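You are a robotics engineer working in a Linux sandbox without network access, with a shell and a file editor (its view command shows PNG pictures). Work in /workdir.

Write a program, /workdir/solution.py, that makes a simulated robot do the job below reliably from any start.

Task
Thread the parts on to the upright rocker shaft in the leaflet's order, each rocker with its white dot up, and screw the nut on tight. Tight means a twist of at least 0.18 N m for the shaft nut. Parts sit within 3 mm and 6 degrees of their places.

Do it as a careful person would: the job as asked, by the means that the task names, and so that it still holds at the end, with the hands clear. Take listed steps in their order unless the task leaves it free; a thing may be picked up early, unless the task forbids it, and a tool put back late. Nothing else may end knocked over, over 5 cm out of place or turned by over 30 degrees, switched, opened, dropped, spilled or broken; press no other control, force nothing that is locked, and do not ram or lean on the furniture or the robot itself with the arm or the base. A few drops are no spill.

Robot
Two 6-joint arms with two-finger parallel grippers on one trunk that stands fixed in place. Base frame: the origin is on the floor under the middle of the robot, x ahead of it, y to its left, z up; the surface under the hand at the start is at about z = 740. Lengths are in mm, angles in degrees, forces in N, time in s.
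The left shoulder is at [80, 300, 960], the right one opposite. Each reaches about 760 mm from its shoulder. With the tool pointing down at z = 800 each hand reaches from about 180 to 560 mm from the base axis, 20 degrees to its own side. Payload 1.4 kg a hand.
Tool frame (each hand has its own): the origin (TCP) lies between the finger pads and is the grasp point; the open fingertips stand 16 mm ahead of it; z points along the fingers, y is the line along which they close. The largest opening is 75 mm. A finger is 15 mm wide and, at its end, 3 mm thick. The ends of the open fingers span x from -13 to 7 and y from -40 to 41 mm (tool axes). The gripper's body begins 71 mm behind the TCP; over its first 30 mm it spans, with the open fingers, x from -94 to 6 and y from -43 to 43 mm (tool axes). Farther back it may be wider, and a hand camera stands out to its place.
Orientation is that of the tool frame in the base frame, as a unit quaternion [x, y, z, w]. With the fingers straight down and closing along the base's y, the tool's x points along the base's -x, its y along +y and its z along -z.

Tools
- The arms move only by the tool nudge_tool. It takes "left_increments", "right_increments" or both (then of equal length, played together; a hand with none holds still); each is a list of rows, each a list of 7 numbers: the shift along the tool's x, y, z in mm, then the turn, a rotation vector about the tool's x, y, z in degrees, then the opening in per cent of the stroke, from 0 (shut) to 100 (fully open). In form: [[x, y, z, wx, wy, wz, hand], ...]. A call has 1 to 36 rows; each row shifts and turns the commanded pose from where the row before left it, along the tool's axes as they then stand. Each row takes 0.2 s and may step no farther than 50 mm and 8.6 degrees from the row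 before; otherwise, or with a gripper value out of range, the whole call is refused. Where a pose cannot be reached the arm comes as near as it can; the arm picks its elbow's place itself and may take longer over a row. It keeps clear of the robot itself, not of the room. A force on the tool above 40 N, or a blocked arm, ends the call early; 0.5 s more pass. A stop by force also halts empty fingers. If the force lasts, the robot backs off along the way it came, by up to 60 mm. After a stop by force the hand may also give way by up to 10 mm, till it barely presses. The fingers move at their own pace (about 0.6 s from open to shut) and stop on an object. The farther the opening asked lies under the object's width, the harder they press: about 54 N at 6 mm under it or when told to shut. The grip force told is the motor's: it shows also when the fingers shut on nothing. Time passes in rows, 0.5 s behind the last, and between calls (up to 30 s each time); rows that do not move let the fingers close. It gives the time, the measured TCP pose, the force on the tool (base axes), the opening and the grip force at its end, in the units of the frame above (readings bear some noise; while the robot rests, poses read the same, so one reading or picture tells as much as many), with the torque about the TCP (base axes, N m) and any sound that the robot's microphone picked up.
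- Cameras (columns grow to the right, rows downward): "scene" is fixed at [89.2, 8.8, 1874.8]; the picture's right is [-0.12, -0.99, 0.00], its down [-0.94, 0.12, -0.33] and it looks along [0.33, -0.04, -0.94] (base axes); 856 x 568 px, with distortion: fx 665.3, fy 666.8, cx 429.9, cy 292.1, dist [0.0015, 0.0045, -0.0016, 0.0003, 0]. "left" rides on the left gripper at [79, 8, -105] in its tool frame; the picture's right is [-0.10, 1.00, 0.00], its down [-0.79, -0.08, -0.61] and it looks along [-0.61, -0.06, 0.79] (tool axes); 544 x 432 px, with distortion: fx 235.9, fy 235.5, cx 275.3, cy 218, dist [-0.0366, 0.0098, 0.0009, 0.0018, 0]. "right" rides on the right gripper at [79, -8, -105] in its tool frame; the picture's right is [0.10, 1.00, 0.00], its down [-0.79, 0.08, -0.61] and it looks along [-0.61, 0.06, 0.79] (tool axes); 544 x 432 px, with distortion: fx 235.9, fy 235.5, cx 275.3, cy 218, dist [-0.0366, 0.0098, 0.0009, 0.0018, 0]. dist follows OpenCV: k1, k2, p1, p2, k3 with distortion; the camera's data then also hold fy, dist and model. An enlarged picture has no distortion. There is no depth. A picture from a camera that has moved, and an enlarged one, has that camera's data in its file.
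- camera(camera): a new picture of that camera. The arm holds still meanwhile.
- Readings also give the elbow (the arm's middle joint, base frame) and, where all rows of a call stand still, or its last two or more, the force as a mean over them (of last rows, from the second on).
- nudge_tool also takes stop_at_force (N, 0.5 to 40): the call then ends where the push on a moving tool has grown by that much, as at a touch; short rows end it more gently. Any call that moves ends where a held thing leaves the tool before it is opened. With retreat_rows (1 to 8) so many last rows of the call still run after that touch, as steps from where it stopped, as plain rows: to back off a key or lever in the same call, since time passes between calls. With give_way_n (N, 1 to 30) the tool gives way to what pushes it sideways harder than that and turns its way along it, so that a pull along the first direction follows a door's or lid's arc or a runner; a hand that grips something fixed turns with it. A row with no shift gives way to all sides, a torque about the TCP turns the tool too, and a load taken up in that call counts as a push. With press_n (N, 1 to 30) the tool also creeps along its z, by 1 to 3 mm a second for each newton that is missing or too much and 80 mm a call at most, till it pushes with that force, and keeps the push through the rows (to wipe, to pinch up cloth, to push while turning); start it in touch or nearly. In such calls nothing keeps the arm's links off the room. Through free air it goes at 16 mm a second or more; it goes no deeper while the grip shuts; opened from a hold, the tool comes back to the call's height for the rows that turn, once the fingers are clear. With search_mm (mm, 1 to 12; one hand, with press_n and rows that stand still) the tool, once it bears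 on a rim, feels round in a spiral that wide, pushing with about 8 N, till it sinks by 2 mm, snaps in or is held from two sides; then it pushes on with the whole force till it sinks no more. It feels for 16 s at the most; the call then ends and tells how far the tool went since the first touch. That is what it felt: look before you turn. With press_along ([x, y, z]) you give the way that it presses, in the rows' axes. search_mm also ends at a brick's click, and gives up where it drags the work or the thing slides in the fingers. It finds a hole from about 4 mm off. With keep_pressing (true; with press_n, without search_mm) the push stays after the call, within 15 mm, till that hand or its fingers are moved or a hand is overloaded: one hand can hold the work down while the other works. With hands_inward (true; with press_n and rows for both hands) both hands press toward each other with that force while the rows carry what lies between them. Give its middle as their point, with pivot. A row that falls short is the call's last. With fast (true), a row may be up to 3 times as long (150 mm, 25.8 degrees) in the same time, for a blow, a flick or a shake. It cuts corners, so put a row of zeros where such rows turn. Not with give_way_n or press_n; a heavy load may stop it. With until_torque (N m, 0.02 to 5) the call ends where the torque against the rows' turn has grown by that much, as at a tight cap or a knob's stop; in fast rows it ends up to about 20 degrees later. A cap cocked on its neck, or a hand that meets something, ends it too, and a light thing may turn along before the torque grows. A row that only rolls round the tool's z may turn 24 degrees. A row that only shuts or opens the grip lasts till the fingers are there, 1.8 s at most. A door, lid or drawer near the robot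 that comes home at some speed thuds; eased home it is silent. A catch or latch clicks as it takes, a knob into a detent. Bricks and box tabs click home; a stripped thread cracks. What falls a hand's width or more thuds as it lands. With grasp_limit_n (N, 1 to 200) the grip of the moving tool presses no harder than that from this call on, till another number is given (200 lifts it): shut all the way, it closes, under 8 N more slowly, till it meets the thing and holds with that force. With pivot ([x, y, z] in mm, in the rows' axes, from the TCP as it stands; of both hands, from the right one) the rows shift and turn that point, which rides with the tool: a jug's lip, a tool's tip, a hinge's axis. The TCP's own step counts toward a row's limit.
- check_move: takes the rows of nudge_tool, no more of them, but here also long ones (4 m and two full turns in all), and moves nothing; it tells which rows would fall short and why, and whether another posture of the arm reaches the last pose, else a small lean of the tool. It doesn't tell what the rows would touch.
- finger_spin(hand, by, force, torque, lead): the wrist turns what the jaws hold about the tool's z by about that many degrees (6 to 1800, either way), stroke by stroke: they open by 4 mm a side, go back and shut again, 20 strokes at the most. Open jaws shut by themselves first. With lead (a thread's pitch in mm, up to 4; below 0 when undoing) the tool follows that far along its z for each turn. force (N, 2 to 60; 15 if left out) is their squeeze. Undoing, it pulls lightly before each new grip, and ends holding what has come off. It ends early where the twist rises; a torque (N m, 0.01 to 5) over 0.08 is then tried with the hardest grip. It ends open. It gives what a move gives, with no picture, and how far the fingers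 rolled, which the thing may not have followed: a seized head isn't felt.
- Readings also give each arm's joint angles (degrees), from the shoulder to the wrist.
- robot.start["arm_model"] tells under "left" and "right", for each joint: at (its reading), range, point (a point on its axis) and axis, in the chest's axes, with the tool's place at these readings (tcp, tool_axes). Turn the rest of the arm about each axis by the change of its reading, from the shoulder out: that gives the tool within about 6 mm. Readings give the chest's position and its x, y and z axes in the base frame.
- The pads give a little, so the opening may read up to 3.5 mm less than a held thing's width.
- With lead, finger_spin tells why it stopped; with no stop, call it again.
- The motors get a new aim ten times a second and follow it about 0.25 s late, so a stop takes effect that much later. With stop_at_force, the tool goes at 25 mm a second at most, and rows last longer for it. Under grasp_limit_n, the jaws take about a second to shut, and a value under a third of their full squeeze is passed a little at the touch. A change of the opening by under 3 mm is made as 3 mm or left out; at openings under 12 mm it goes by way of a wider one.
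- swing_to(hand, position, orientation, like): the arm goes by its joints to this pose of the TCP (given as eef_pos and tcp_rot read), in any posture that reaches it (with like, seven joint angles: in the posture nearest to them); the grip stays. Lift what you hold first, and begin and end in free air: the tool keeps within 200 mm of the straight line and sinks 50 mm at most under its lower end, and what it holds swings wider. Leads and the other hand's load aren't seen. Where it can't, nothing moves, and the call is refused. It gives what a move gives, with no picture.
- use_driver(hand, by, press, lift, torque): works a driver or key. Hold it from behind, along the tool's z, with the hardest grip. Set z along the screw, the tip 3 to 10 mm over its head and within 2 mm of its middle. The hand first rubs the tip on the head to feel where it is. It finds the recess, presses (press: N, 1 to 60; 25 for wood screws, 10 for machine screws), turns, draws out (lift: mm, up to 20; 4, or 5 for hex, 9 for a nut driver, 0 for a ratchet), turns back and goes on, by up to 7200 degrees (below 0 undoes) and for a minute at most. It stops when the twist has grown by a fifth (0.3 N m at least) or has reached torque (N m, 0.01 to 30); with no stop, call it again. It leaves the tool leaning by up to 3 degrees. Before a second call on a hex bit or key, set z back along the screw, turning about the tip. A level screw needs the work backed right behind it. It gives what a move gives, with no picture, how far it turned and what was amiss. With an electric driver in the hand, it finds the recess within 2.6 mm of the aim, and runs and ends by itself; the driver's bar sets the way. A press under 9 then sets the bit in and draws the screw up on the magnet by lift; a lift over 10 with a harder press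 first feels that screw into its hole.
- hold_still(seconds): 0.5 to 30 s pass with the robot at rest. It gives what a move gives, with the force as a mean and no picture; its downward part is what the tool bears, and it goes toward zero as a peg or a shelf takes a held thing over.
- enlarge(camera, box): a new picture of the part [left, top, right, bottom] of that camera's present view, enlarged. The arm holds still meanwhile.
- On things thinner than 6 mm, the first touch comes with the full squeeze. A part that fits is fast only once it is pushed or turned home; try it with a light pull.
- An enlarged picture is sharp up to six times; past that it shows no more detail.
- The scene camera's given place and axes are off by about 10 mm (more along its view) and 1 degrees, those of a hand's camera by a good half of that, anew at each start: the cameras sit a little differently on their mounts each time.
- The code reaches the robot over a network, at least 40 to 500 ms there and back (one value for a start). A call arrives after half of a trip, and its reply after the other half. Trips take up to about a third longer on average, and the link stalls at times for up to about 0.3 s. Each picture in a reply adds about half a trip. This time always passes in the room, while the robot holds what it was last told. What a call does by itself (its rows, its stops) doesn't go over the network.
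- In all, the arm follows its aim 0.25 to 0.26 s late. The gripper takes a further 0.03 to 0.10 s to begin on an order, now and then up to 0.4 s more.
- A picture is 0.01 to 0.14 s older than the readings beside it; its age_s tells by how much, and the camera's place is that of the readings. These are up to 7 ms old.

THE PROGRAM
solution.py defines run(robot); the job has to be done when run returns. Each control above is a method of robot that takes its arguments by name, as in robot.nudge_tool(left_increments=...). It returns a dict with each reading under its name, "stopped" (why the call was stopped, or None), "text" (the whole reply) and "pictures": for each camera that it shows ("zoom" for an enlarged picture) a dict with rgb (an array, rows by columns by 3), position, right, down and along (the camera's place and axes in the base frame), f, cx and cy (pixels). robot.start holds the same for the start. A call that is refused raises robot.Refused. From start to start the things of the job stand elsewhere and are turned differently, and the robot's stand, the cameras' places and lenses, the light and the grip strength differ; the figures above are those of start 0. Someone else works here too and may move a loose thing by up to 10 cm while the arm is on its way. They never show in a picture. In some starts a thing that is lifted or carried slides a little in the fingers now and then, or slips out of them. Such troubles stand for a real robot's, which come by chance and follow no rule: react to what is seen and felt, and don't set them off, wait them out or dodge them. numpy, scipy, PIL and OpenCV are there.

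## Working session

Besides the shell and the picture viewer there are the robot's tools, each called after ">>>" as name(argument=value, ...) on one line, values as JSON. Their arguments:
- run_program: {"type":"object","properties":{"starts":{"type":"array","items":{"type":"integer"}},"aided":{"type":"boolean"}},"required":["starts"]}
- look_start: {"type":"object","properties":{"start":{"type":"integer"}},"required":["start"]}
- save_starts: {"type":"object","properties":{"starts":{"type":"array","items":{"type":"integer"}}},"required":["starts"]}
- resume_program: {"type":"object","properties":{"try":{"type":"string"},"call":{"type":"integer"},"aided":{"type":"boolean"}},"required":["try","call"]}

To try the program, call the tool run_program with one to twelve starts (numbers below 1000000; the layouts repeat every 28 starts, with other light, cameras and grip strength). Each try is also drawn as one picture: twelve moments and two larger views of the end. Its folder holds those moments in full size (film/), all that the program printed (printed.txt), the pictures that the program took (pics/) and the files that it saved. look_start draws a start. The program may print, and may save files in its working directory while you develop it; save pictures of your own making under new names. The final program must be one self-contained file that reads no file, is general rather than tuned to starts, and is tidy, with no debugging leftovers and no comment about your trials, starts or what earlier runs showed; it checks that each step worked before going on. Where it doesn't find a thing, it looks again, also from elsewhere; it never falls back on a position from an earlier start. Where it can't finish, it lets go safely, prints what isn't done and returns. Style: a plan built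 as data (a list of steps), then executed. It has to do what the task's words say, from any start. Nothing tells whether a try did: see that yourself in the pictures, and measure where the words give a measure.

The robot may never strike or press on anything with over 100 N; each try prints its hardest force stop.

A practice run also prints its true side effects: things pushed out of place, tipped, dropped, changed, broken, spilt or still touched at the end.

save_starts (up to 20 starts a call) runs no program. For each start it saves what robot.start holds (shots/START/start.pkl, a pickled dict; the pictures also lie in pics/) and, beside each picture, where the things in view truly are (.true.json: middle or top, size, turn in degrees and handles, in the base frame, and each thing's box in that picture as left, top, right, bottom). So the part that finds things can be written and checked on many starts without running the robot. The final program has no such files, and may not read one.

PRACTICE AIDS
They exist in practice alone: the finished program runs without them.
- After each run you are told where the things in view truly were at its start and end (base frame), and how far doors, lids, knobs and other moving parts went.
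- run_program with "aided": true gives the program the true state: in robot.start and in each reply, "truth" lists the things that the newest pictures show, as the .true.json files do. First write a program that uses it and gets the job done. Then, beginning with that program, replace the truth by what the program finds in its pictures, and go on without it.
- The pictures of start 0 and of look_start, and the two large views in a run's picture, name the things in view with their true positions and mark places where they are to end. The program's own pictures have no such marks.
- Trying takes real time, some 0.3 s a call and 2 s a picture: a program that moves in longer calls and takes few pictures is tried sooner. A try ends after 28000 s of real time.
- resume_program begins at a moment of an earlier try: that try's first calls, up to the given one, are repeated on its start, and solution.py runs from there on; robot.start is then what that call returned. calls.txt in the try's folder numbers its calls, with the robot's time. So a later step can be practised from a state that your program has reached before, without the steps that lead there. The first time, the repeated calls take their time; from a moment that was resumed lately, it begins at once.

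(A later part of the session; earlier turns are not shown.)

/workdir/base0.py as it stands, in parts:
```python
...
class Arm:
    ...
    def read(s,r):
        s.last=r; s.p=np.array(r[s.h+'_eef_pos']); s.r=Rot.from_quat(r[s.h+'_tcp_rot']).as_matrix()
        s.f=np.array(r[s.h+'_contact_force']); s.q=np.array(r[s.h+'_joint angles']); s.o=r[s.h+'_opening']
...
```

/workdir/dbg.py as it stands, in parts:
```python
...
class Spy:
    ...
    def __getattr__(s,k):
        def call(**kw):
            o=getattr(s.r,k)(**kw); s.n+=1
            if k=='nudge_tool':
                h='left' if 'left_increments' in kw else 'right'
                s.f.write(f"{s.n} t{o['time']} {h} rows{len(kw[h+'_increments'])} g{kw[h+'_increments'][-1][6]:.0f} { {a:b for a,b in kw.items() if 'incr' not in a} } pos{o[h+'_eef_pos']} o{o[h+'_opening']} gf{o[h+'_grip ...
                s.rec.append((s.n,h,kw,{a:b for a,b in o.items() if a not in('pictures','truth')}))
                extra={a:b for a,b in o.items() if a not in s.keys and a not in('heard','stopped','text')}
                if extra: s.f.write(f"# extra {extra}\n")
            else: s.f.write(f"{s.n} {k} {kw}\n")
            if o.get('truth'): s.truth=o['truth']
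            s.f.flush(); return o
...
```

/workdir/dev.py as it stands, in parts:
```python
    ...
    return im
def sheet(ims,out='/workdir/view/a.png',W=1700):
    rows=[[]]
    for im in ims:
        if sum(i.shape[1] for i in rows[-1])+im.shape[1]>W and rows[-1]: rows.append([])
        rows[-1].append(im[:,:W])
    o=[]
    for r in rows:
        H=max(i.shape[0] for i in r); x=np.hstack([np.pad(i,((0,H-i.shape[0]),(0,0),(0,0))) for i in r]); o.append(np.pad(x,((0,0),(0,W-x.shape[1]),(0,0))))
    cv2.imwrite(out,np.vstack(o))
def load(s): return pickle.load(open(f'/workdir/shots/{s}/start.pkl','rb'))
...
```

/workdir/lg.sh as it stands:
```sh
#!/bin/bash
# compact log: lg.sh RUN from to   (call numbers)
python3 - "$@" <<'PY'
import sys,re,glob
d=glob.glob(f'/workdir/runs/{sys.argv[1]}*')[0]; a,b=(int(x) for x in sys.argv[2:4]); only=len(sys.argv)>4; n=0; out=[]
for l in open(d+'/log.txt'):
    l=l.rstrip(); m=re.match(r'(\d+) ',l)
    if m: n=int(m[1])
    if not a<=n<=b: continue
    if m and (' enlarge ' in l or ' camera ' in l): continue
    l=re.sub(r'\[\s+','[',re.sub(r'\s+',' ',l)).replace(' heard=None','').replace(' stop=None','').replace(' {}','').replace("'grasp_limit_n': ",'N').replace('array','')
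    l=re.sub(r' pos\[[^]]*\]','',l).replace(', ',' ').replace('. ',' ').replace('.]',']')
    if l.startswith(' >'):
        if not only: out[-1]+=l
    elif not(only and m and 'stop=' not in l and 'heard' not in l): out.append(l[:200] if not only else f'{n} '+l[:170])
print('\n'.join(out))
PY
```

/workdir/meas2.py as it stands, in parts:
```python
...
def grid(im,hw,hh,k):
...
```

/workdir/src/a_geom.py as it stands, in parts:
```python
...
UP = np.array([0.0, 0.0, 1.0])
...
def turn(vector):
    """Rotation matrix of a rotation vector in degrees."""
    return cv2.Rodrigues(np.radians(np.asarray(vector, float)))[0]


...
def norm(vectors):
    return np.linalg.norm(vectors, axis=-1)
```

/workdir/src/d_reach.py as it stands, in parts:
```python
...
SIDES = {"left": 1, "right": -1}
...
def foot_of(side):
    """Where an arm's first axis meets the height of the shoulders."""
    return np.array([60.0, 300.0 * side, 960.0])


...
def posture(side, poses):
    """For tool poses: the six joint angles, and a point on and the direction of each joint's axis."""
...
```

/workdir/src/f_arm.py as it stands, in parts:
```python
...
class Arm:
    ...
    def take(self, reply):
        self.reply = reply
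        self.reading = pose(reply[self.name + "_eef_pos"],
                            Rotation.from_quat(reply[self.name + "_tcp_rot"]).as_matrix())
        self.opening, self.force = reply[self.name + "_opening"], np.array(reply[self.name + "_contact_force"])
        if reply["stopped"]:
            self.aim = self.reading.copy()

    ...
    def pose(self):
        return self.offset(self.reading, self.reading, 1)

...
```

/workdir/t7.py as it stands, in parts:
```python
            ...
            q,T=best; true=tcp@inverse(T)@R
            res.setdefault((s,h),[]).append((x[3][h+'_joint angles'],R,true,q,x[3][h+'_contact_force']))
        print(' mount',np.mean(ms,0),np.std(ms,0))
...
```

>>> run_program(starts=[2,14], aided=true)

```text
start 2: the program ran to its end; ended at 746 s after 387 calls; force stops 0; side effects: none; picture: runs/020_start2/film.png
truly, at the start (base frame, mm): inlet rocker middle [512.0, 92.0, 747.0], turned 135.0 degrees; shaft pedestal middle [320.0, 188.0, 749.0], turned -82.0 degrees; exhaust rocker middle [274.0, -207.0, 747.0], turned 136.0 degrees; spacer spring middle [309.0, 36.0, 750.0], turned -92.0 degrees; inlet rocker middle [639.0, 214.0, 747.0], turned -34.0 degrees; shaft pedestal middle [296.0, -109.0, 749.0], turned 145.0 degrees; exhaust rocker middle [454.0, -214.0, 747.0], turned -167.0 degrees; spacer spring middle [291.0, 265.0, 750.0], turned -9.0 degrees; inlet rocker middle [500.0, -68.0, 747.0], turned 6.0 degrees; shaft pedestal middle [429.0, 177.0, 749.0], turned 31.0 degrees; exhaust rocker middle [534.0, -235.0, 747.0], turned -89.0 degrees; end collar middle [500.0, -15.0, 744.0], turned -62.0 degrees; shaft nut middle [579.0, 0.0, 747.0], turned -127.0 degrees; new nozzle middle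 [435.0, -330.0, 767.0], turned 90.0 degrees; new spacer middle [345.0, -330.0, 746.0], turned 90.0 degrees; rusty spacer middle [535.0, -330.0, 746.0], turned 90.0 degrees
truly, at the end (base frame, mm): inlet rocker middle [405.0, 38.0, 909.0], turned -91.0 degrees; shaft pedestal middle [396.0, 40.0, 793.0], turned -90.0 degrees; exhaust rocker middle [407.0, 36.0, 809.0], turned -82.0 degrees; spacer spring middle [405.0, 40.0, 892.0], turned -144.0 degrees; inlet rocker middle [405.0, 38.0, 777.0], turned -88.0 degrees; shaft pedestal middle [396.0, 39.0, 859.0], turned -86.0 degrees; exhaust rocker middle [406.0, 36.0, 875.0], turned -95.0 degrees; spacer spring middle [405.0, 40.0, 826.0], turned -134.0 degrees; inlet rocker middle [405.0, 38.0, 843.0], turned -90.0 degrees; shaft pedestal middle [429.0, 177.0, 749.0], turned 31.0 degrees; exhaust rocker middle [534.0, -235.0, 747.0], turned -89.0 degrees; end collar middle [500.0, -15.0, 744.0], turned -62.0 degrees; shaft nut middle [579.0, 0.0, 747.0], turned -127.0 degrees; new spacer middle [345.0, -330.0, 746.0], turned 90.0 degrees; right spares cupboard door middle [479.0, 688.0, 920.0], turned to 0.0 degrees (shut 0.0, open 105.0); scrap tray middle [405.0, -750.0, 755.0], turned -90.0 degrees
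truly, parts that move: right spares cupboard door turns from 0 (shut) to 105 (open) degrees: 0 at the start, 0 to 0 on the way, 0 at the end
thread on a pedestal: the pedestal is not where it lay
thread on a pedestal: the pedestal is not where it lay
Not done: thread on a pedestal, thread on a red exhaust rocker, thread on a collar, screw the nut on tight
calls 387 cpu 64

start 14: the program ran to its end; ended at 567 s after 324 calls; force stops 0; side effects: none; picture: runs/020_start14/film.png
truly, at the start (base frame, mm): inlet rocker middle [425.0, 107.0, 747.0], turned -83.0 degrees; shaft pedestal middle [337.0, 206.0, 749.0], turned -60.0 degrees; exhaust rocker middle [534.0, -205.0, 747.0], turned 90.0 degrees; spacer spring middle [344.0, -184.0, 750.0], turned -28.0 degrees; inlet rocker middle [493.0, 160.0, 747.0], turned 56.0 degrees; shaft pedestal middle [532.0, -297.0, 749.0], turned 156.0 degrees; exhaust rocker middle [469.0, -164.0, 747.0], turned 67.0 degrees; spacer spring middle [314.0, 132.0, 750.0], turned 84.0 degrees; inlet rocker middle [619.0, -191.0, 747.0], turned -81.0 degrees; shaft pedestal middle [603.0, -111.0, 749.0], turned -89.0 degrees; exhaust rocker middle [333.0, -43.0, 747.0], turned 135.0 degrees; end collar middle [427.0, -335.0, 744.0], turned 37.0 degrees; shaft nut middle [502.0, 83.0, 747.0], turned -119.0 degrees; new spacer middle [395.0, -380.0, 746.0], turned 90.0 degrees; new nozzle middle [485.0, -380.0, 767.0], turned 90.0 degrees; rusty spacer middle [585.0, -380.0, 746.0], turned 90.0 degrees
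truly, at the end (base frame, mm): inlet rocker middle [456.0, -12.0, 777.0], turned -90.0 degrees; shaft pedestal middle [446.0, -9.0, 793.0], turned -94.0 degrees; exhaust rocker middle [455.0, -14.0, 875.0], turned -97.0 degrees; spacer spring middle [455.0, -10.0, 826.0], turned 24.0 degrees; inlet rocker middle [456.0, -12.0, 843.0], turned -85.0 degrees; shaft pedestal middle [532.0, -297.0, 749.0], turned 156.0 degrees; exhaust rocker middle [469.0, -164.0, 747.0], turned 67.0 degrees; spacer spring middle [314.0, 132.0, 750.0], turned 84.0 degrees; inlet rocker middle [619.0, -191.0, 747.0], turned -81.0 degrees; shaft pedestal middle [446.0, -10.0, 859.0], turned -90.0 degrees; exhaust rocker middle [456.0, -14.0, 809.0], turned -87.0 degrees; end collar middle [427.0, -335.0, 744.0], turned 37.0 degrees; shaft nut middle [502.0, 83.0, 747.0], turned -119.0 degrees; new spacer middle [395.0, -380.0, 746.0], turned 90.0 degrees
truly, parts that move: right spares cupboard door turns from 0 (shut) to 105 (open) degrees: 0 at the start, 0 to 0 on the way, 0 at the end
thread on a spring: the fingers have not got the spring by its hub
thread on a spring: the fingers have not got the spring by its hub
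Not done: thread on a spring, thread on a blue inlet rocker, thread on a pedestal, thread on a red exhaust rocker, thread on a collar, screw the nut on tight
calls 324 cpu 65
```

```bash
cd /workdir && for r in 020_start2 020_start14; do ./lg.sh $r 45 400 o | grep -E "##|extra|stop|heard" | grep -v lump | cut -c1-210 | awk '/truth/{print substr($0,1,200);next}{print}' ; done | sed 's/colour/c/; s/ cpu.*//' | head -80
```

```text
46 ## choice take blue inlet rocker [632 228] -33 left (16 30 16) m7.4 (6.2 -73.8 -73.8 60.0 14.0)
47 # extra {'left_mean force': [0.36 -0.39 -1.7] 'right_mean force': [1.36 -2.06 1.43] "left joints allow a turn about the tool's z of": [130.0 -130.0]}
48 # extra {"left joints allow a turn about the tool's z of": [110.0 -130.0]}
50 # extra {"left joints allow a turn about the tool's z of": [110.0 -130.0]}
52 # extra {"left joints allow a turn about the tool's z of": [110.0 -130.0]}
53 # extra {"left joints allow a turn about the tool's z of": [110.0 -130.0]}
54 # extra {"left joints allow a turn about the tool's z of": [110.0 -130.0]}
55 # extra {"left joints allow a turn about the tool's z of": [110.0 -130.0]}
56 # extra {"left joints allow a turn about the tool's z of": [110.0 -130.0]}
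57 # extra {'left_mean force': [-0.51 0.3 0.36] 'right_mean force': [1.3 -1.76 1.54] "left joints allow a turn about the tool's z of": [110.0 -130.0]}
58 # extra {"left joints allow a turn about the tool's z of": [110.0 -130.0]}
59 # extra {"left joints allow a turn about the tool's z of": [70.0 -160.0]}
61 # extra {"left joints allow a turn about the tool's z of": [70.0 -160.0]}
63 # extra {"left joints allow a turn about the tool's z of": [70.0 -160.0]}
64 # extra {"left joints allow a turn about the tool's z of": [70.0 -160.0]}
65 # extra {"left joints allow a turn about the tool's z of": [70.0 -160.0]}
66 # extra {'left_mean force': [-1.57 0.39 -0.34] 'right_mean force': [1.37 -2.06 1.28] "left joints allow a turn about the tool's z of": [70.0 -160.0]}
67 # extra {"left joints allow a turn about the tool's z of": [80.0 -150.0]}
68 # extra {'left_mean force': [2.26 -1.27 -0.93] 'right_mean force': [1.35 -1.94 1.22] "left joints allow a turn about the tool's z of": [80.0 -150.0]}
69 # extra {"left joints allow a turn about the tool's z of": [80.0 -150.0]}
70 # extra {"left joints allow a turn about the tool's z of": [80.0 -150.0]}
72 # extra {"left joints allow a turn about the tool's z of": [80.0 -160.0]}
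73 # extra {'left_mean force': [0.62 0.36 -2.65] 'right_mean force': [1.44 -1.85 1.51] "left joints allow a turn about the tool's z of": [80.0 -160.0]}
74 # extra {"left joints allow a turn about the tool's z of": [70.0 -170.0]}
75 # extra {"left joints allow a turn about the tool's z of": [130.0 -120.0]}
77 ## stack d018 blue inlet rocker q0.74 [-0.4 -0 -0.2 -0.1 0.1 2.3] c True dot True
77 ## truth [('inl' 777.0 -88.0 0)]
78 ## choice take pedestal [326 200] -82 left (90 30 0) m19.5 (15.0 0.2 0.2 60.0 0.0)
79 # extra {'left_mean force': [0.7 -1.56 -1.79] 'right_mean force': [1.58 -1.93 1.1] "left joints allow a turn about the tool's z of": [130.0 -120.0]}
80 # extra {"left joints allow a turn about the tool's z of": [160.0 -90.0]}
82 # extra {"left joints allow a turn about the tool's z of": [160.0 -90.0]}
84 # extra {"left joints allow a turn about the tool's z of": [160.0 -90.0]}
85 # extra {"left joints allow a turn about the tool's z of": [160.0 -90.0]}
86 # extra {'left_mean force': [-0.47 -0.39 1.31] 'right_mean force': [1.26 -2.02 1.02] "left joints allow a turn about the tool's z of": [160.0 -90.0]}
87 # extra {"left joints allow a turn about the tool's z of": [160.0 -90.0]}
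88 # extra {"left joints allow a turn about the tool's z of": [160.0 -80.0]}
90 # extra {"left joints allow a turn about the tool's z of": [160.0 -80.0]}
92 # extra {"left joints allow a turn about the tool's z of": [160.0 -80.0]}
93 # extra {"left joints allow a turn about the tool's z of": [160.0 -80.0]}
94 # extra {"left joints allow a turn about the tool's z of": [160.0 -80.0]}
95 # extra {"left joints allow a turn about the tool's z of": [160.0 -80.0]}
96 # extra {"left joints allow a turn about the tool's z of": [160.0 -80.0]}
97 # extra {"left joints allow a turn about the tool's z of": [160.0 -80.0]}
98 # extra {"left joints allow a turn about the tool's z of": [160.0 -80.0]}
99 # extra {'left_mean force': [0.25 -0.07 0.08] 'right_mean force': [1.19 -2.18 1.33] "left joints allow a turn about the tool's z of": [160.0 -80.0]}
100 # extra {"left joints allow a turn about the tool's z of": [150.0 -90.0]}
101 # extra {'left_mean force': [2.73 -1.84 -1.16] 'right_mean force': [1.25 -1.98 1.07] "left joints allow a turn about the tool's z of": [150.0 -90.0]}
102 # extra {"left joints allow a turn about the tool's z of": [150.0 -90.0]}
103 # extra {"left joints allow a turn about the tool's z of": [150.0 -90.0]}
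105 # extra {"left joints allow a turn about the tool's z of": [150.0 -80.0]}
106 # extra {'left_mean force': [-1.21 0.97 1.6] 'right_mean force': [1.46 -1.91 1.12] "left joints allow a turn about the tool's z of": [150.0 -80.0]}
107 # extra {"left joints allow a turn about the tool's z of": [160.0 -80.0]}
108 # extra {"left joints allow a turn about the tool's z of": [130.0 -130.0]}
110 ## stack d027 pedestal q0.77 [-0.1 0.2 -0.1 0.1 -0.7 -0.6] c False dot True
110 ## truth [('sha' 793.0 -91.0 1) ('inl' 777.0 -88.0 0)]
111 ## choice take red exhaust rocker [277 -198] 137 right (172 35 8) m18.3 (14.9 82.2 82.2 60.0 0.0)
112 # extra {'left_mean force': [-1.21 -1.85 -2.0] 'right_mean force': [1.57 -2.65 1.55] "right joints allow a turn about the tool's z of": [120.0 -130.0]}
113 # extra {"right joints allow a turn about the tool's z of": [30.0 -180.0]}
115 # extra {'right hand out of reach approached as far as the arm can': "row 4 (row 4: the arm would meet the robot's body; short by 4.0 mm and 0.0 degrees)" "right joints a
117 # extra {'right hand out of reach approached as far as the arm can': "row 1 (row 1: the arm would meet the robot's body; short by 6.0 mm and 0.0 degrees)" "right joints a
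118 # extra {"right joints allow a turn about the tool's z of": [20.0 0.0]}
119 # extra {'left_mean force': [-1.15 -1.98 -2.17] 'right_mean force': [1.2 0.19 0.74] "right joints allow a turn about the tool's z of": [20.0 0.0]}
120 # extra {"right joints allow a turn about the tool's z of": [20.0 -200.0]}
121 # extra {"right joints allow a turn about the tool's z of": [150.0 -90.0]}
122 # extra {"right joints allow a turn about the tool's z of": [160.0 -80.0]}
124 # extra {"right joints allow a turn about the tool's z of": [160.0 -80.0]}
126 # extra {"right joints allow a turn about the tool's z of": [160.0 -80.0]}
127 # extra {"right joints allow a turn about the tool's z of": [160.0 -80.0]}
128 # extra {"right joints allow a turn about the tool's z of": [160.0 -80.0]}
129 # extra {"right joints allow a turn about the tool's z of": [160.0 -80.0]}
130 # extra {"right joints allow a turn about the tool's z of": [160.0 -80.0]}
131 # extra {"right joints allow a turn about the tool's z of": [160.0 -80.0]}
132 # extra {"right joints allow a turn about the tool's z of": [160.0 -80.0]}
133 # extra {'left_mean force': [-0.91 -1.58 -2.2] 'right_mean force': [2.12 1.85 0.66] "right joints allow a turn about the tool's z of": [160.0 -80.0]}
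134 # extra {"right joints allow a turn about the tool's z of": [150.0 -80.0]}
135 # extra {'left_mean force': [-1.19 -1.77 -2.08] 'right_mean force': [4.52 2.35 -0.29] "right joints allow a turn about the tool's z of": [150.0 -80.0]}
136 # extra {"right joints allow a turn about the tool's z of": [150.0 -90.0]}
137 # extra {"right joints allow a turn about the tool's z of": [150.0 -90.0]}
139 # extra {"right joints allow a turn about the tool's z of": [150.0 -80.0]}
140 # extra {'left_mean force': [-1.13 -1.59 -2.32] 'right_mean force': [-0.73 -0.83 1.81] "right joints allow a turn about the tool's z of": [150.0 -80.0]}
```

```bash
cd /workdir && sed -i "s/a not in('heard','stopped','text')}/a not in('heard','stopped','text') and 'mean force' not in a and 'allow a turn' not in a}/" dbg.py && for r in 020_start2 020_start14; do sed -i -E "/^# extra/{/reach|left the|slip/!d}" runs/$r/log.txt; ./lg.sh $r 105 400 o | grep -E "##|extra|stop|heard" | grep -v -E "lump|truth" | sed 's/colour/c/; s/ cpu.*//; s/ dot True//' | cut -c1-150  ; done | head -60
cat > t26.py <<'EOF'
from dev import *
D=[]
for d in sys.argv[1:]:
    start,rec=pickle.load(open(f'runs/{d}/rec.pkl','rb'))
    rd=lambda o,h: pose(o[h+'_eef_pos'],Rotation.from_quat(o[h+'_tcp_rot']).as_matrix())
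    aim={h:rd(start,h) for h in SIDES}; ok={h:True for h in SIDES}; prev={h:posture(SIDES[h],aim[h])[0] for h in SIDES}
    for n,h,kw,o in rec:
        hist=[posture(SIDES[h],aim[h])[0]]
        for r in kw[h+'_increments']:
            aim[h]=aim[h]@pose(r[:3],turn(r[3:6])); hist.append(posture(SIDES[h],aim[h])[0])
        if o['stopped'] or any('reach' in k for k in o): ok[h]=False
        q=posture(SIDES[h],rd(o,h))[0]
        if ok[h]: D.append(dict(d=d,n=n,h=h,q=q,qa=hist[-1],hist=np.array(hist),dq=q-prev[h],T=rd(o,h),A=aim[h].copy(),o=o[h+'_opening'],qj=np.array(o[h+'_joint angles']),F=np.array(o[h+'_contact_force'])))
        prev[h]=q
pickle.dump(D,open('fr.pkl','wb')); print(len(D))
import matplotlib; matplotlib.use('Agg'); import matplotlib.pyplot as plt
fig,ax=plt.subplots(2,3,figsize=(15,8))
for j,a in enumerate(ax.ravel()):
    for key,m in zip(sorted({(x['d'],x['h']) for x in D}),'o+x^sv'):
        X=[x for x in D if (x['d'],x['h'])==key]
        r=[norm((posture(SIDES[x['h']],x['T'])[1][4]-foot_of(SIDES[x['h']]))[:2]) for x in X]
        a.scatter(r,[x['qa'][j]-x['q'][j] for x in X],c=[np.tanh(x['dq'][j]/.5) for x in X],cmap='coolwarm',vmin=-1,vmax=1,marker=m,s=18)
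    a.grid(); a.set_title(f'J{j+1}')
plt.tight_layout(); plt.savefig('view/a.png',dpi=85)
EOF
python3 t26.py 020_start2 020_start14
```

```text
110 ## stack d027 pedestal q0.77 [-0.1 0.2 -0.1 0.1 -0.7 -0.6] c False
111 ## choice take red exhaust rocker [277 -198] 137 right (172 35 8) m18.3 (14.9 82.2 82.2 60.0 0.0)
115 # extra {'right hand out of reach approached as far as the arm can': "row 4 (row 4: the arm would meet the robot's body; short by 4.0 mm and 0.0 d
117 # extra {'right hand out of reach approached as far as the arm can': "row 1 (row 1: the arm would meet the robot's body; short by 6.0 mm and 0.0 d
145 ## stack d036 red exhaust rocker q0.81 [0.5 0.1 -0.1 -0 0 8.2] c True
146 ## choice take spring [287 275] -5 left (60 30 0) m19.5 (15.0 -65.9 -65.9 60.0 0.0)
176 ## stack d045 spring q0.89 [-0.6 -0.2 0.2 0.1 -0.2 -2.4] c True
177 ## choice take blue inlet rocker [496 -56] 6 left (0 35 0) m18.5 (14.4 -71.9 -89.8 60.0 0.0)
212 ## stack d054 blue inlet rocker q0.78 [0 0.4 -0.1 -0.1 0.1 -0.1] c True
213 ## choice take pedestal [290 -105] 145 left (98 30 8) m18.6 (14.5 -6.5 8.2 60.0 0.0)
249 ## stack d063 pedestal q0.53 [0 0.1 0.4 -0.4 -1.5 4.2] c False
250 ## choice take red exhaust rocker [457 -200] -167 right (188 35 8) m18.3 (14.4 80.7 98.2 60.0 0.0)
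282 ## stack d072 red exhaust rocker q0.79 [0.3 -0.2 -0.1 -0.1 0.1 -4.8] c False
283 ## choice take spring [306 47] 0 left (330 40 0) m17.9 (15.0 -80.9 -80.9 60.0 0.0)
311 ## stack d081 spring q0.90 [0.3 -0.2 0.3 0.1 -0.2 -4.9] c True
312 ## choice lay blue inlet rocker [510 104] 135 left (180 30 0) m4.9 (([328 -116]) 150)
332 ## choice take blue inlet rocker [326 -113] 150 right (180 35 0) m18.7 (14.5 75.4 90.2 60.0 0.0)
366 ## stack d091 blue inlet rocker q0.79 [-0.4 0.2 -0.3 -0.1 0.2 -1.3] c True
367 ## choice lay pedestal [421 196] 31 left (-90 30 0) m4.9 (([328 -116]) 0)
378 ## choice lay pedestal [421 196] 31 left (-90 30 0) m4.9 (([328 -116]) 0)
117 ## stack d027 pedestal q0.63 [0 -0.2 1 0 -1.5 -6.4] c True
119 ## choice take red exhaust rocker [333 -51] 135 right (180 35 0) m18.5 (14.4 71.9 89.8 60.0 0.0)
152 ## stack d036 red exhaust rocker q0.83 [0.4 -0.1 0.1 -0 0 0.4] c True
154 ## choice take spring [341 -189] 11 left (240 30 0) m19.5 (15.0 -53.8 -53.8 60.0 0.0)
189 ## stack d045 spring q0.93 [-0.5 0.1 -0.1 -0.3 -0.1 4 ] c True
191 ## choice take blue inlet rocker [490 152] 56 left (-8 35 8) m18.3 (14.3 -78.4 -98.2 60.0 0.0)
223 ## stack d054 blue inlet rocker q0.77 [-0.4 -0.3 -0.3 0 0.1 5 ] c True dot False
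225 ## choice take pedestal [608 -116] -89 right (90 35 0) m19.2 (15.0 -0.2 -0.2 60.0 0.0)
257 ## stack d063 pedestal q0.83 [-0.2 -0.4 0.3 -0.2 -1.1 0.3] c False
259 ## choice take red exhaust rocker [531 -215] 90 right (188 30 8) m10.1 (13.0 36.0 97.8 60.0 0.0)
291 ## stack d072 red exhaust rocker q0.82 [0 0.2 -0.3 0 -0.1 -6.8] c False
293 ## choice take spring [312 127] 1 left (0 30 0) m19.5 (15.0 -53.8 -53.8 60.0 0.0)
297 # extra {'left hand out of reach approached as far as the arm can': "row 2 (row 2: the arm would meet the robot's body; short by 10.0 mm and 0.0 d
299 # extra {'left hand out of reach approached as far as the arm can': "row 1 (row 1: the arm would meet the robot's body; short by 8.0 mm and 0.0 de
300 # extra {'left hand out of reach approached as far as the arm can': "row 1 (row 1: the arm would meet the robot's body; short by 9.0 mm and 0.0 de
301 # extra {'left hand out of reach approached as far as the arm can': "row 1 (row 1: the arm would meet the robot's body; short by 9.0 mm and 0.0 de
302 # extra {'left hand out of reach approached as far as the arm can': "row 1 (row 1: the arm would meet the robot's body; short by 8.0 mm and 0.0 de
303 # extra {'left hand out of reach approached as far as the arm can': "row 1 (row 1: the arm would meet the robot's body; short by 9.0 mm and 0.0 de
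310 ## choice take spring [312 127] 1 left (0 30 0) m19.5 (15.0 -53.8 -53.8 60.0 0.0)
314 # extra {'left hand out of reach approached as far as the arm can': "row 2 (row 2: the arm would meet the robot's body; short by 9.0 mm and 0.0 de
316 # extra {'left hand out of reach approached as far as the arm can': "row 1 (row 1: the arm would meet the robot's body; short by 9.0 mm and 0.0 de
317 # extra {'left hand out of reach approached as far as the arm can': "row 1 (row 1: the arm would meet the robot's body; short by 9.0 mm and 0.0 de
318 # extra {'left hand out of reach approached as far as the arm can': "row 1 (row 1: the arm would meet the robot's body; short by 9.0 mm and 0.0 de
319 # extra {'left hand out of reach approached as far as the arm can': "row 1 (row 1: the arm would meet the robot's body; short by 9.0 mm and 0.0 de
320 # extra {'left hand out of reach approached as far as the arm can': "row 1 (row 1: the arm would meet the robot's body; short by 9.0 mm and 0.0 de
388Traceback (most recent call last):
  File "/workdir/t26.py", line 16, in <module>
    import matplotlib; matplotlib.use('Agg'); import matplotlib.pyplot as plt
    ^^^^^^^^^^^^^^^^^
ModuleNotFoundError: No module named 'matplotlib'
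```

View /workdir/view/a.png

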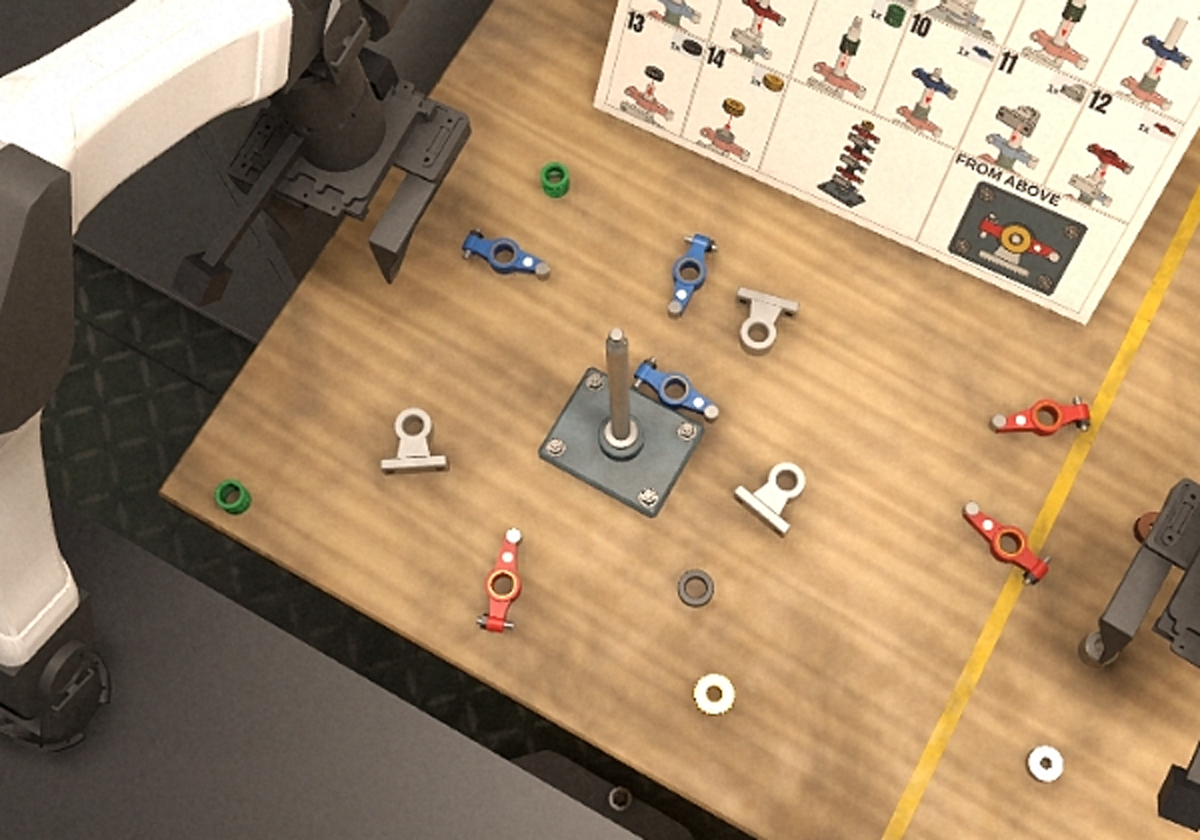

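```bash
cd /workdir && cat >> dev.py <<'EOF'
def scatter(x,y,c=None,title='',size=(480,300),yr=None):
    x,y=np.array(x,float),np.array(y,float); W,H=size; im=np.full((H,W,3),255,np.uint8); x0,x1=x.min(),x.max()+1e-9; y0,y1=yr or (y.min(),y.max()+1e-9)
    X=lambda v:int(40+(v-x0)/(x1-x0)*(W-50)); Y=lambda v:int(H-20-(v-y0)/(y1-y0)*(H-40))
    for v in np.linspace(y0,y1,7): cv2.line(im,(40,Y(v)),(W,Y(v)),(220,220,220)); cv2.putText(im,f'{v:.1f}',(0,Y(v)+4),0,.38,(0,0,0))
    for v in np.linspace(x0,x1,5): cv2.putText(im,f'{v:.1f}',(X(v)-22,H-4),0,.38,(0,0,0))
    for i in range(len(x)):
        t=0 if c is None else float(np.clip(c[i],-1,1)); cv2.circle(im,(X(x[i]),Y(y[i])),2,(int(128-127*t),int(150*(1-abs(t))),int(128+127*t)),-1)
    cv2.putText(im,title,(50,14),0,.5,(0,0,0)); return im
EOF
python3 - <<'EOF'
s=open('t26.py').read(); s=s[:s.index('import matplotlib')]+'''
r=[norm((posture(SIDES[x['h']],x['T'])[1][4]-foot_of(SIDES[x['h']]))[:2]) for x in D]
sheet([scatter(r,[x['qa'][j]-x['q'][j] for x in D],[np.tanh(x['dq'][j]/.5) for x in D],f'J{j+1}',yr=(-1.5,1.5)) for j in range(6)],W=1440)
'''
open('t26.py','w').write(s)
EOF
python3 t26.py 020_start2 020_start14
```

```text
388
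```

View /workdir/view/a.png

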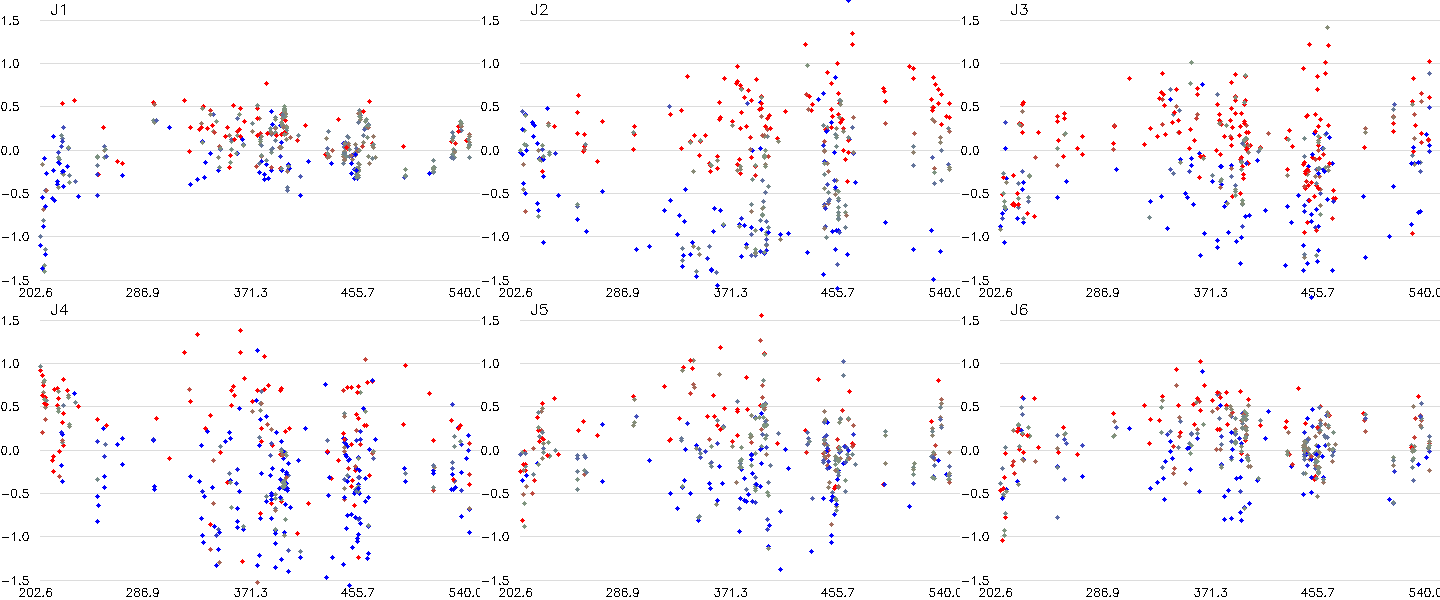

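```bash
cd /workdir && cat > t27.py <<'EOF'
from dev import *
D=pickle.load(open('fr.pkl','rb')); keys=sorted({(x['d'],x['h']) for x in D})
def lastrun(h):
    # signed length of the final monotonic stretch of each joint's aim
    out=np.zeros(6)
    for j in range(6):
        v=h[:,j]; e=v[-1]-v[::-1]; 
        for s in (1,-1):
            x=s*e; bad=np.nonzero(x<np.maximum.accumulate(x)-0.02)[0]; m=x[:bad[0]].max() if len(bad) else x.max()
            if m>abs(out[j]): out[j]=s*m
    return out
def grav(side,T):
    _,p,ax=posture(side,T); masses=[(1.2,(p[1]+p[2])/2,1),(1.2,p[2],1),(0.8,(p[2]+p[3])/2,2),(0.7,p[3],2),(0.5,p[4],3),(0.8,T[:3,3]-100*T[:3,2]-20*T[:3,0],5)]
    return np.array([sum(m*np.cross(c-p[j],-UP*9.81)@ax[j]/1000 for m,c,l in masses if l>=j) for j in range(6)])
ims=[]; R=[]
for key in keys:
    X=[x for x in D if (x['d'],x['h'])==key and x['o']>35]; side=SIDES[key[1]]
    run=np.array([lastrun(x['hist']) for x in X]); A=np.array([x['A'] for x in X]); q=np.array([x['q'] for x in X]); g=np.array([grav(side,x['T']) for x in X]); sg=np.sign(run); W=np.abs(run)>2.5
    def lag(p): return posture(side,pose(p[:3],turn(p[3:6]))@A)[0]-q
    def res(p): return np.r_[((lag(p)-sg*(p[6:12]+p[12:18]*np.abs(g))-p[18:24]*g)*W).ravel(),p[12:]*0.3,p[:3]*.01]
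    p=least_squares(res,np.zeros(24),loss='soft_l1',f_scale=.1).x; r=res(p)[:W.size].reshape(-1,6)
    print(key,len(X),'E',p[:6],'\n  d0',p[6:12],'d1',p[12:18],'sag',p[18:],'rms',np.sqrt((r**2).sum(0)/W.sum(0)),W.sum(0))
    R.append((lag(p),g,run,W))
L,G,run,W=(np.vstack(z) for z in zip(*R))
sheet([scatter(G[W[:,j],j]+np.random.randn(W[:,j].sum())*.01,L[W[:,j],j],np.sign(run[W[:,j],j]),f'J{j+1}',yr=(-1.5,1.5)) for j in range(6)],W=1440)
EOF
python3 t27.py
```

```text
('020_start14', 'left') 37 E [-2.49  3.48 -0.56  0.2   0.13 -0.05] 
  d0 [ 0.15  0.13 -0.51  0.26  0.32  0.24] d1 [-0.    0.05  0.16  0.28  0.06 -0.01] sag [ 0.    0.01 -0.02 -0.03 -0.06 -0.02] rms [0.15 0.27 0.3  0.32 0.09 0.27] [17 19 19 22 11 11]
('020_start14', 'right') 43 E [-0.49 -0.75 -0.66 -0.01  0.02  0.08] 
  d0 [ 0.18  0.21 -0.97  0.23  0.28  0.3 ] d1 [-0.    0.04  0.24  0.61  0.28 -0.01] sag [-0.   -0.01 -0.02  0.12  0.3   0.03] rms [0.15 0.18 0.27 0.37 0.16 0.29] [19 21 19 23 15 16]
('020_start2', 'left') 84 E [-2.51  3.83 -1.02  0.17  0.23 -0.07] 
  d0 [0.19 0.11 0.07 0.4  0.32 0.21] d1 [ 0.    0.06  0.05  0.18  0.18 -0.01] sag [-0.    0.   -0.05  0.09 -0.17  0.03] rms [0.35 0.24 0.25 0.34 0.2  0.3 ] [27 42 37 45 25 26]
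('020_start2', 'right') 8 E [-1.6  -1.08 -1.41 -0.03  0.15  0.03] 
  d0 [0.12 0.55 1.15 0.08 0.26 0.32] d1 [-0.    0.   -0.1   0.6   0.12 -0.01] sag [-0.    0.04 -0.01 -0.2   0.2   0.  ] rms [0.16 0.13 0.14 0.13 0.18 0.11] [7 6 5 5 5 5]
```

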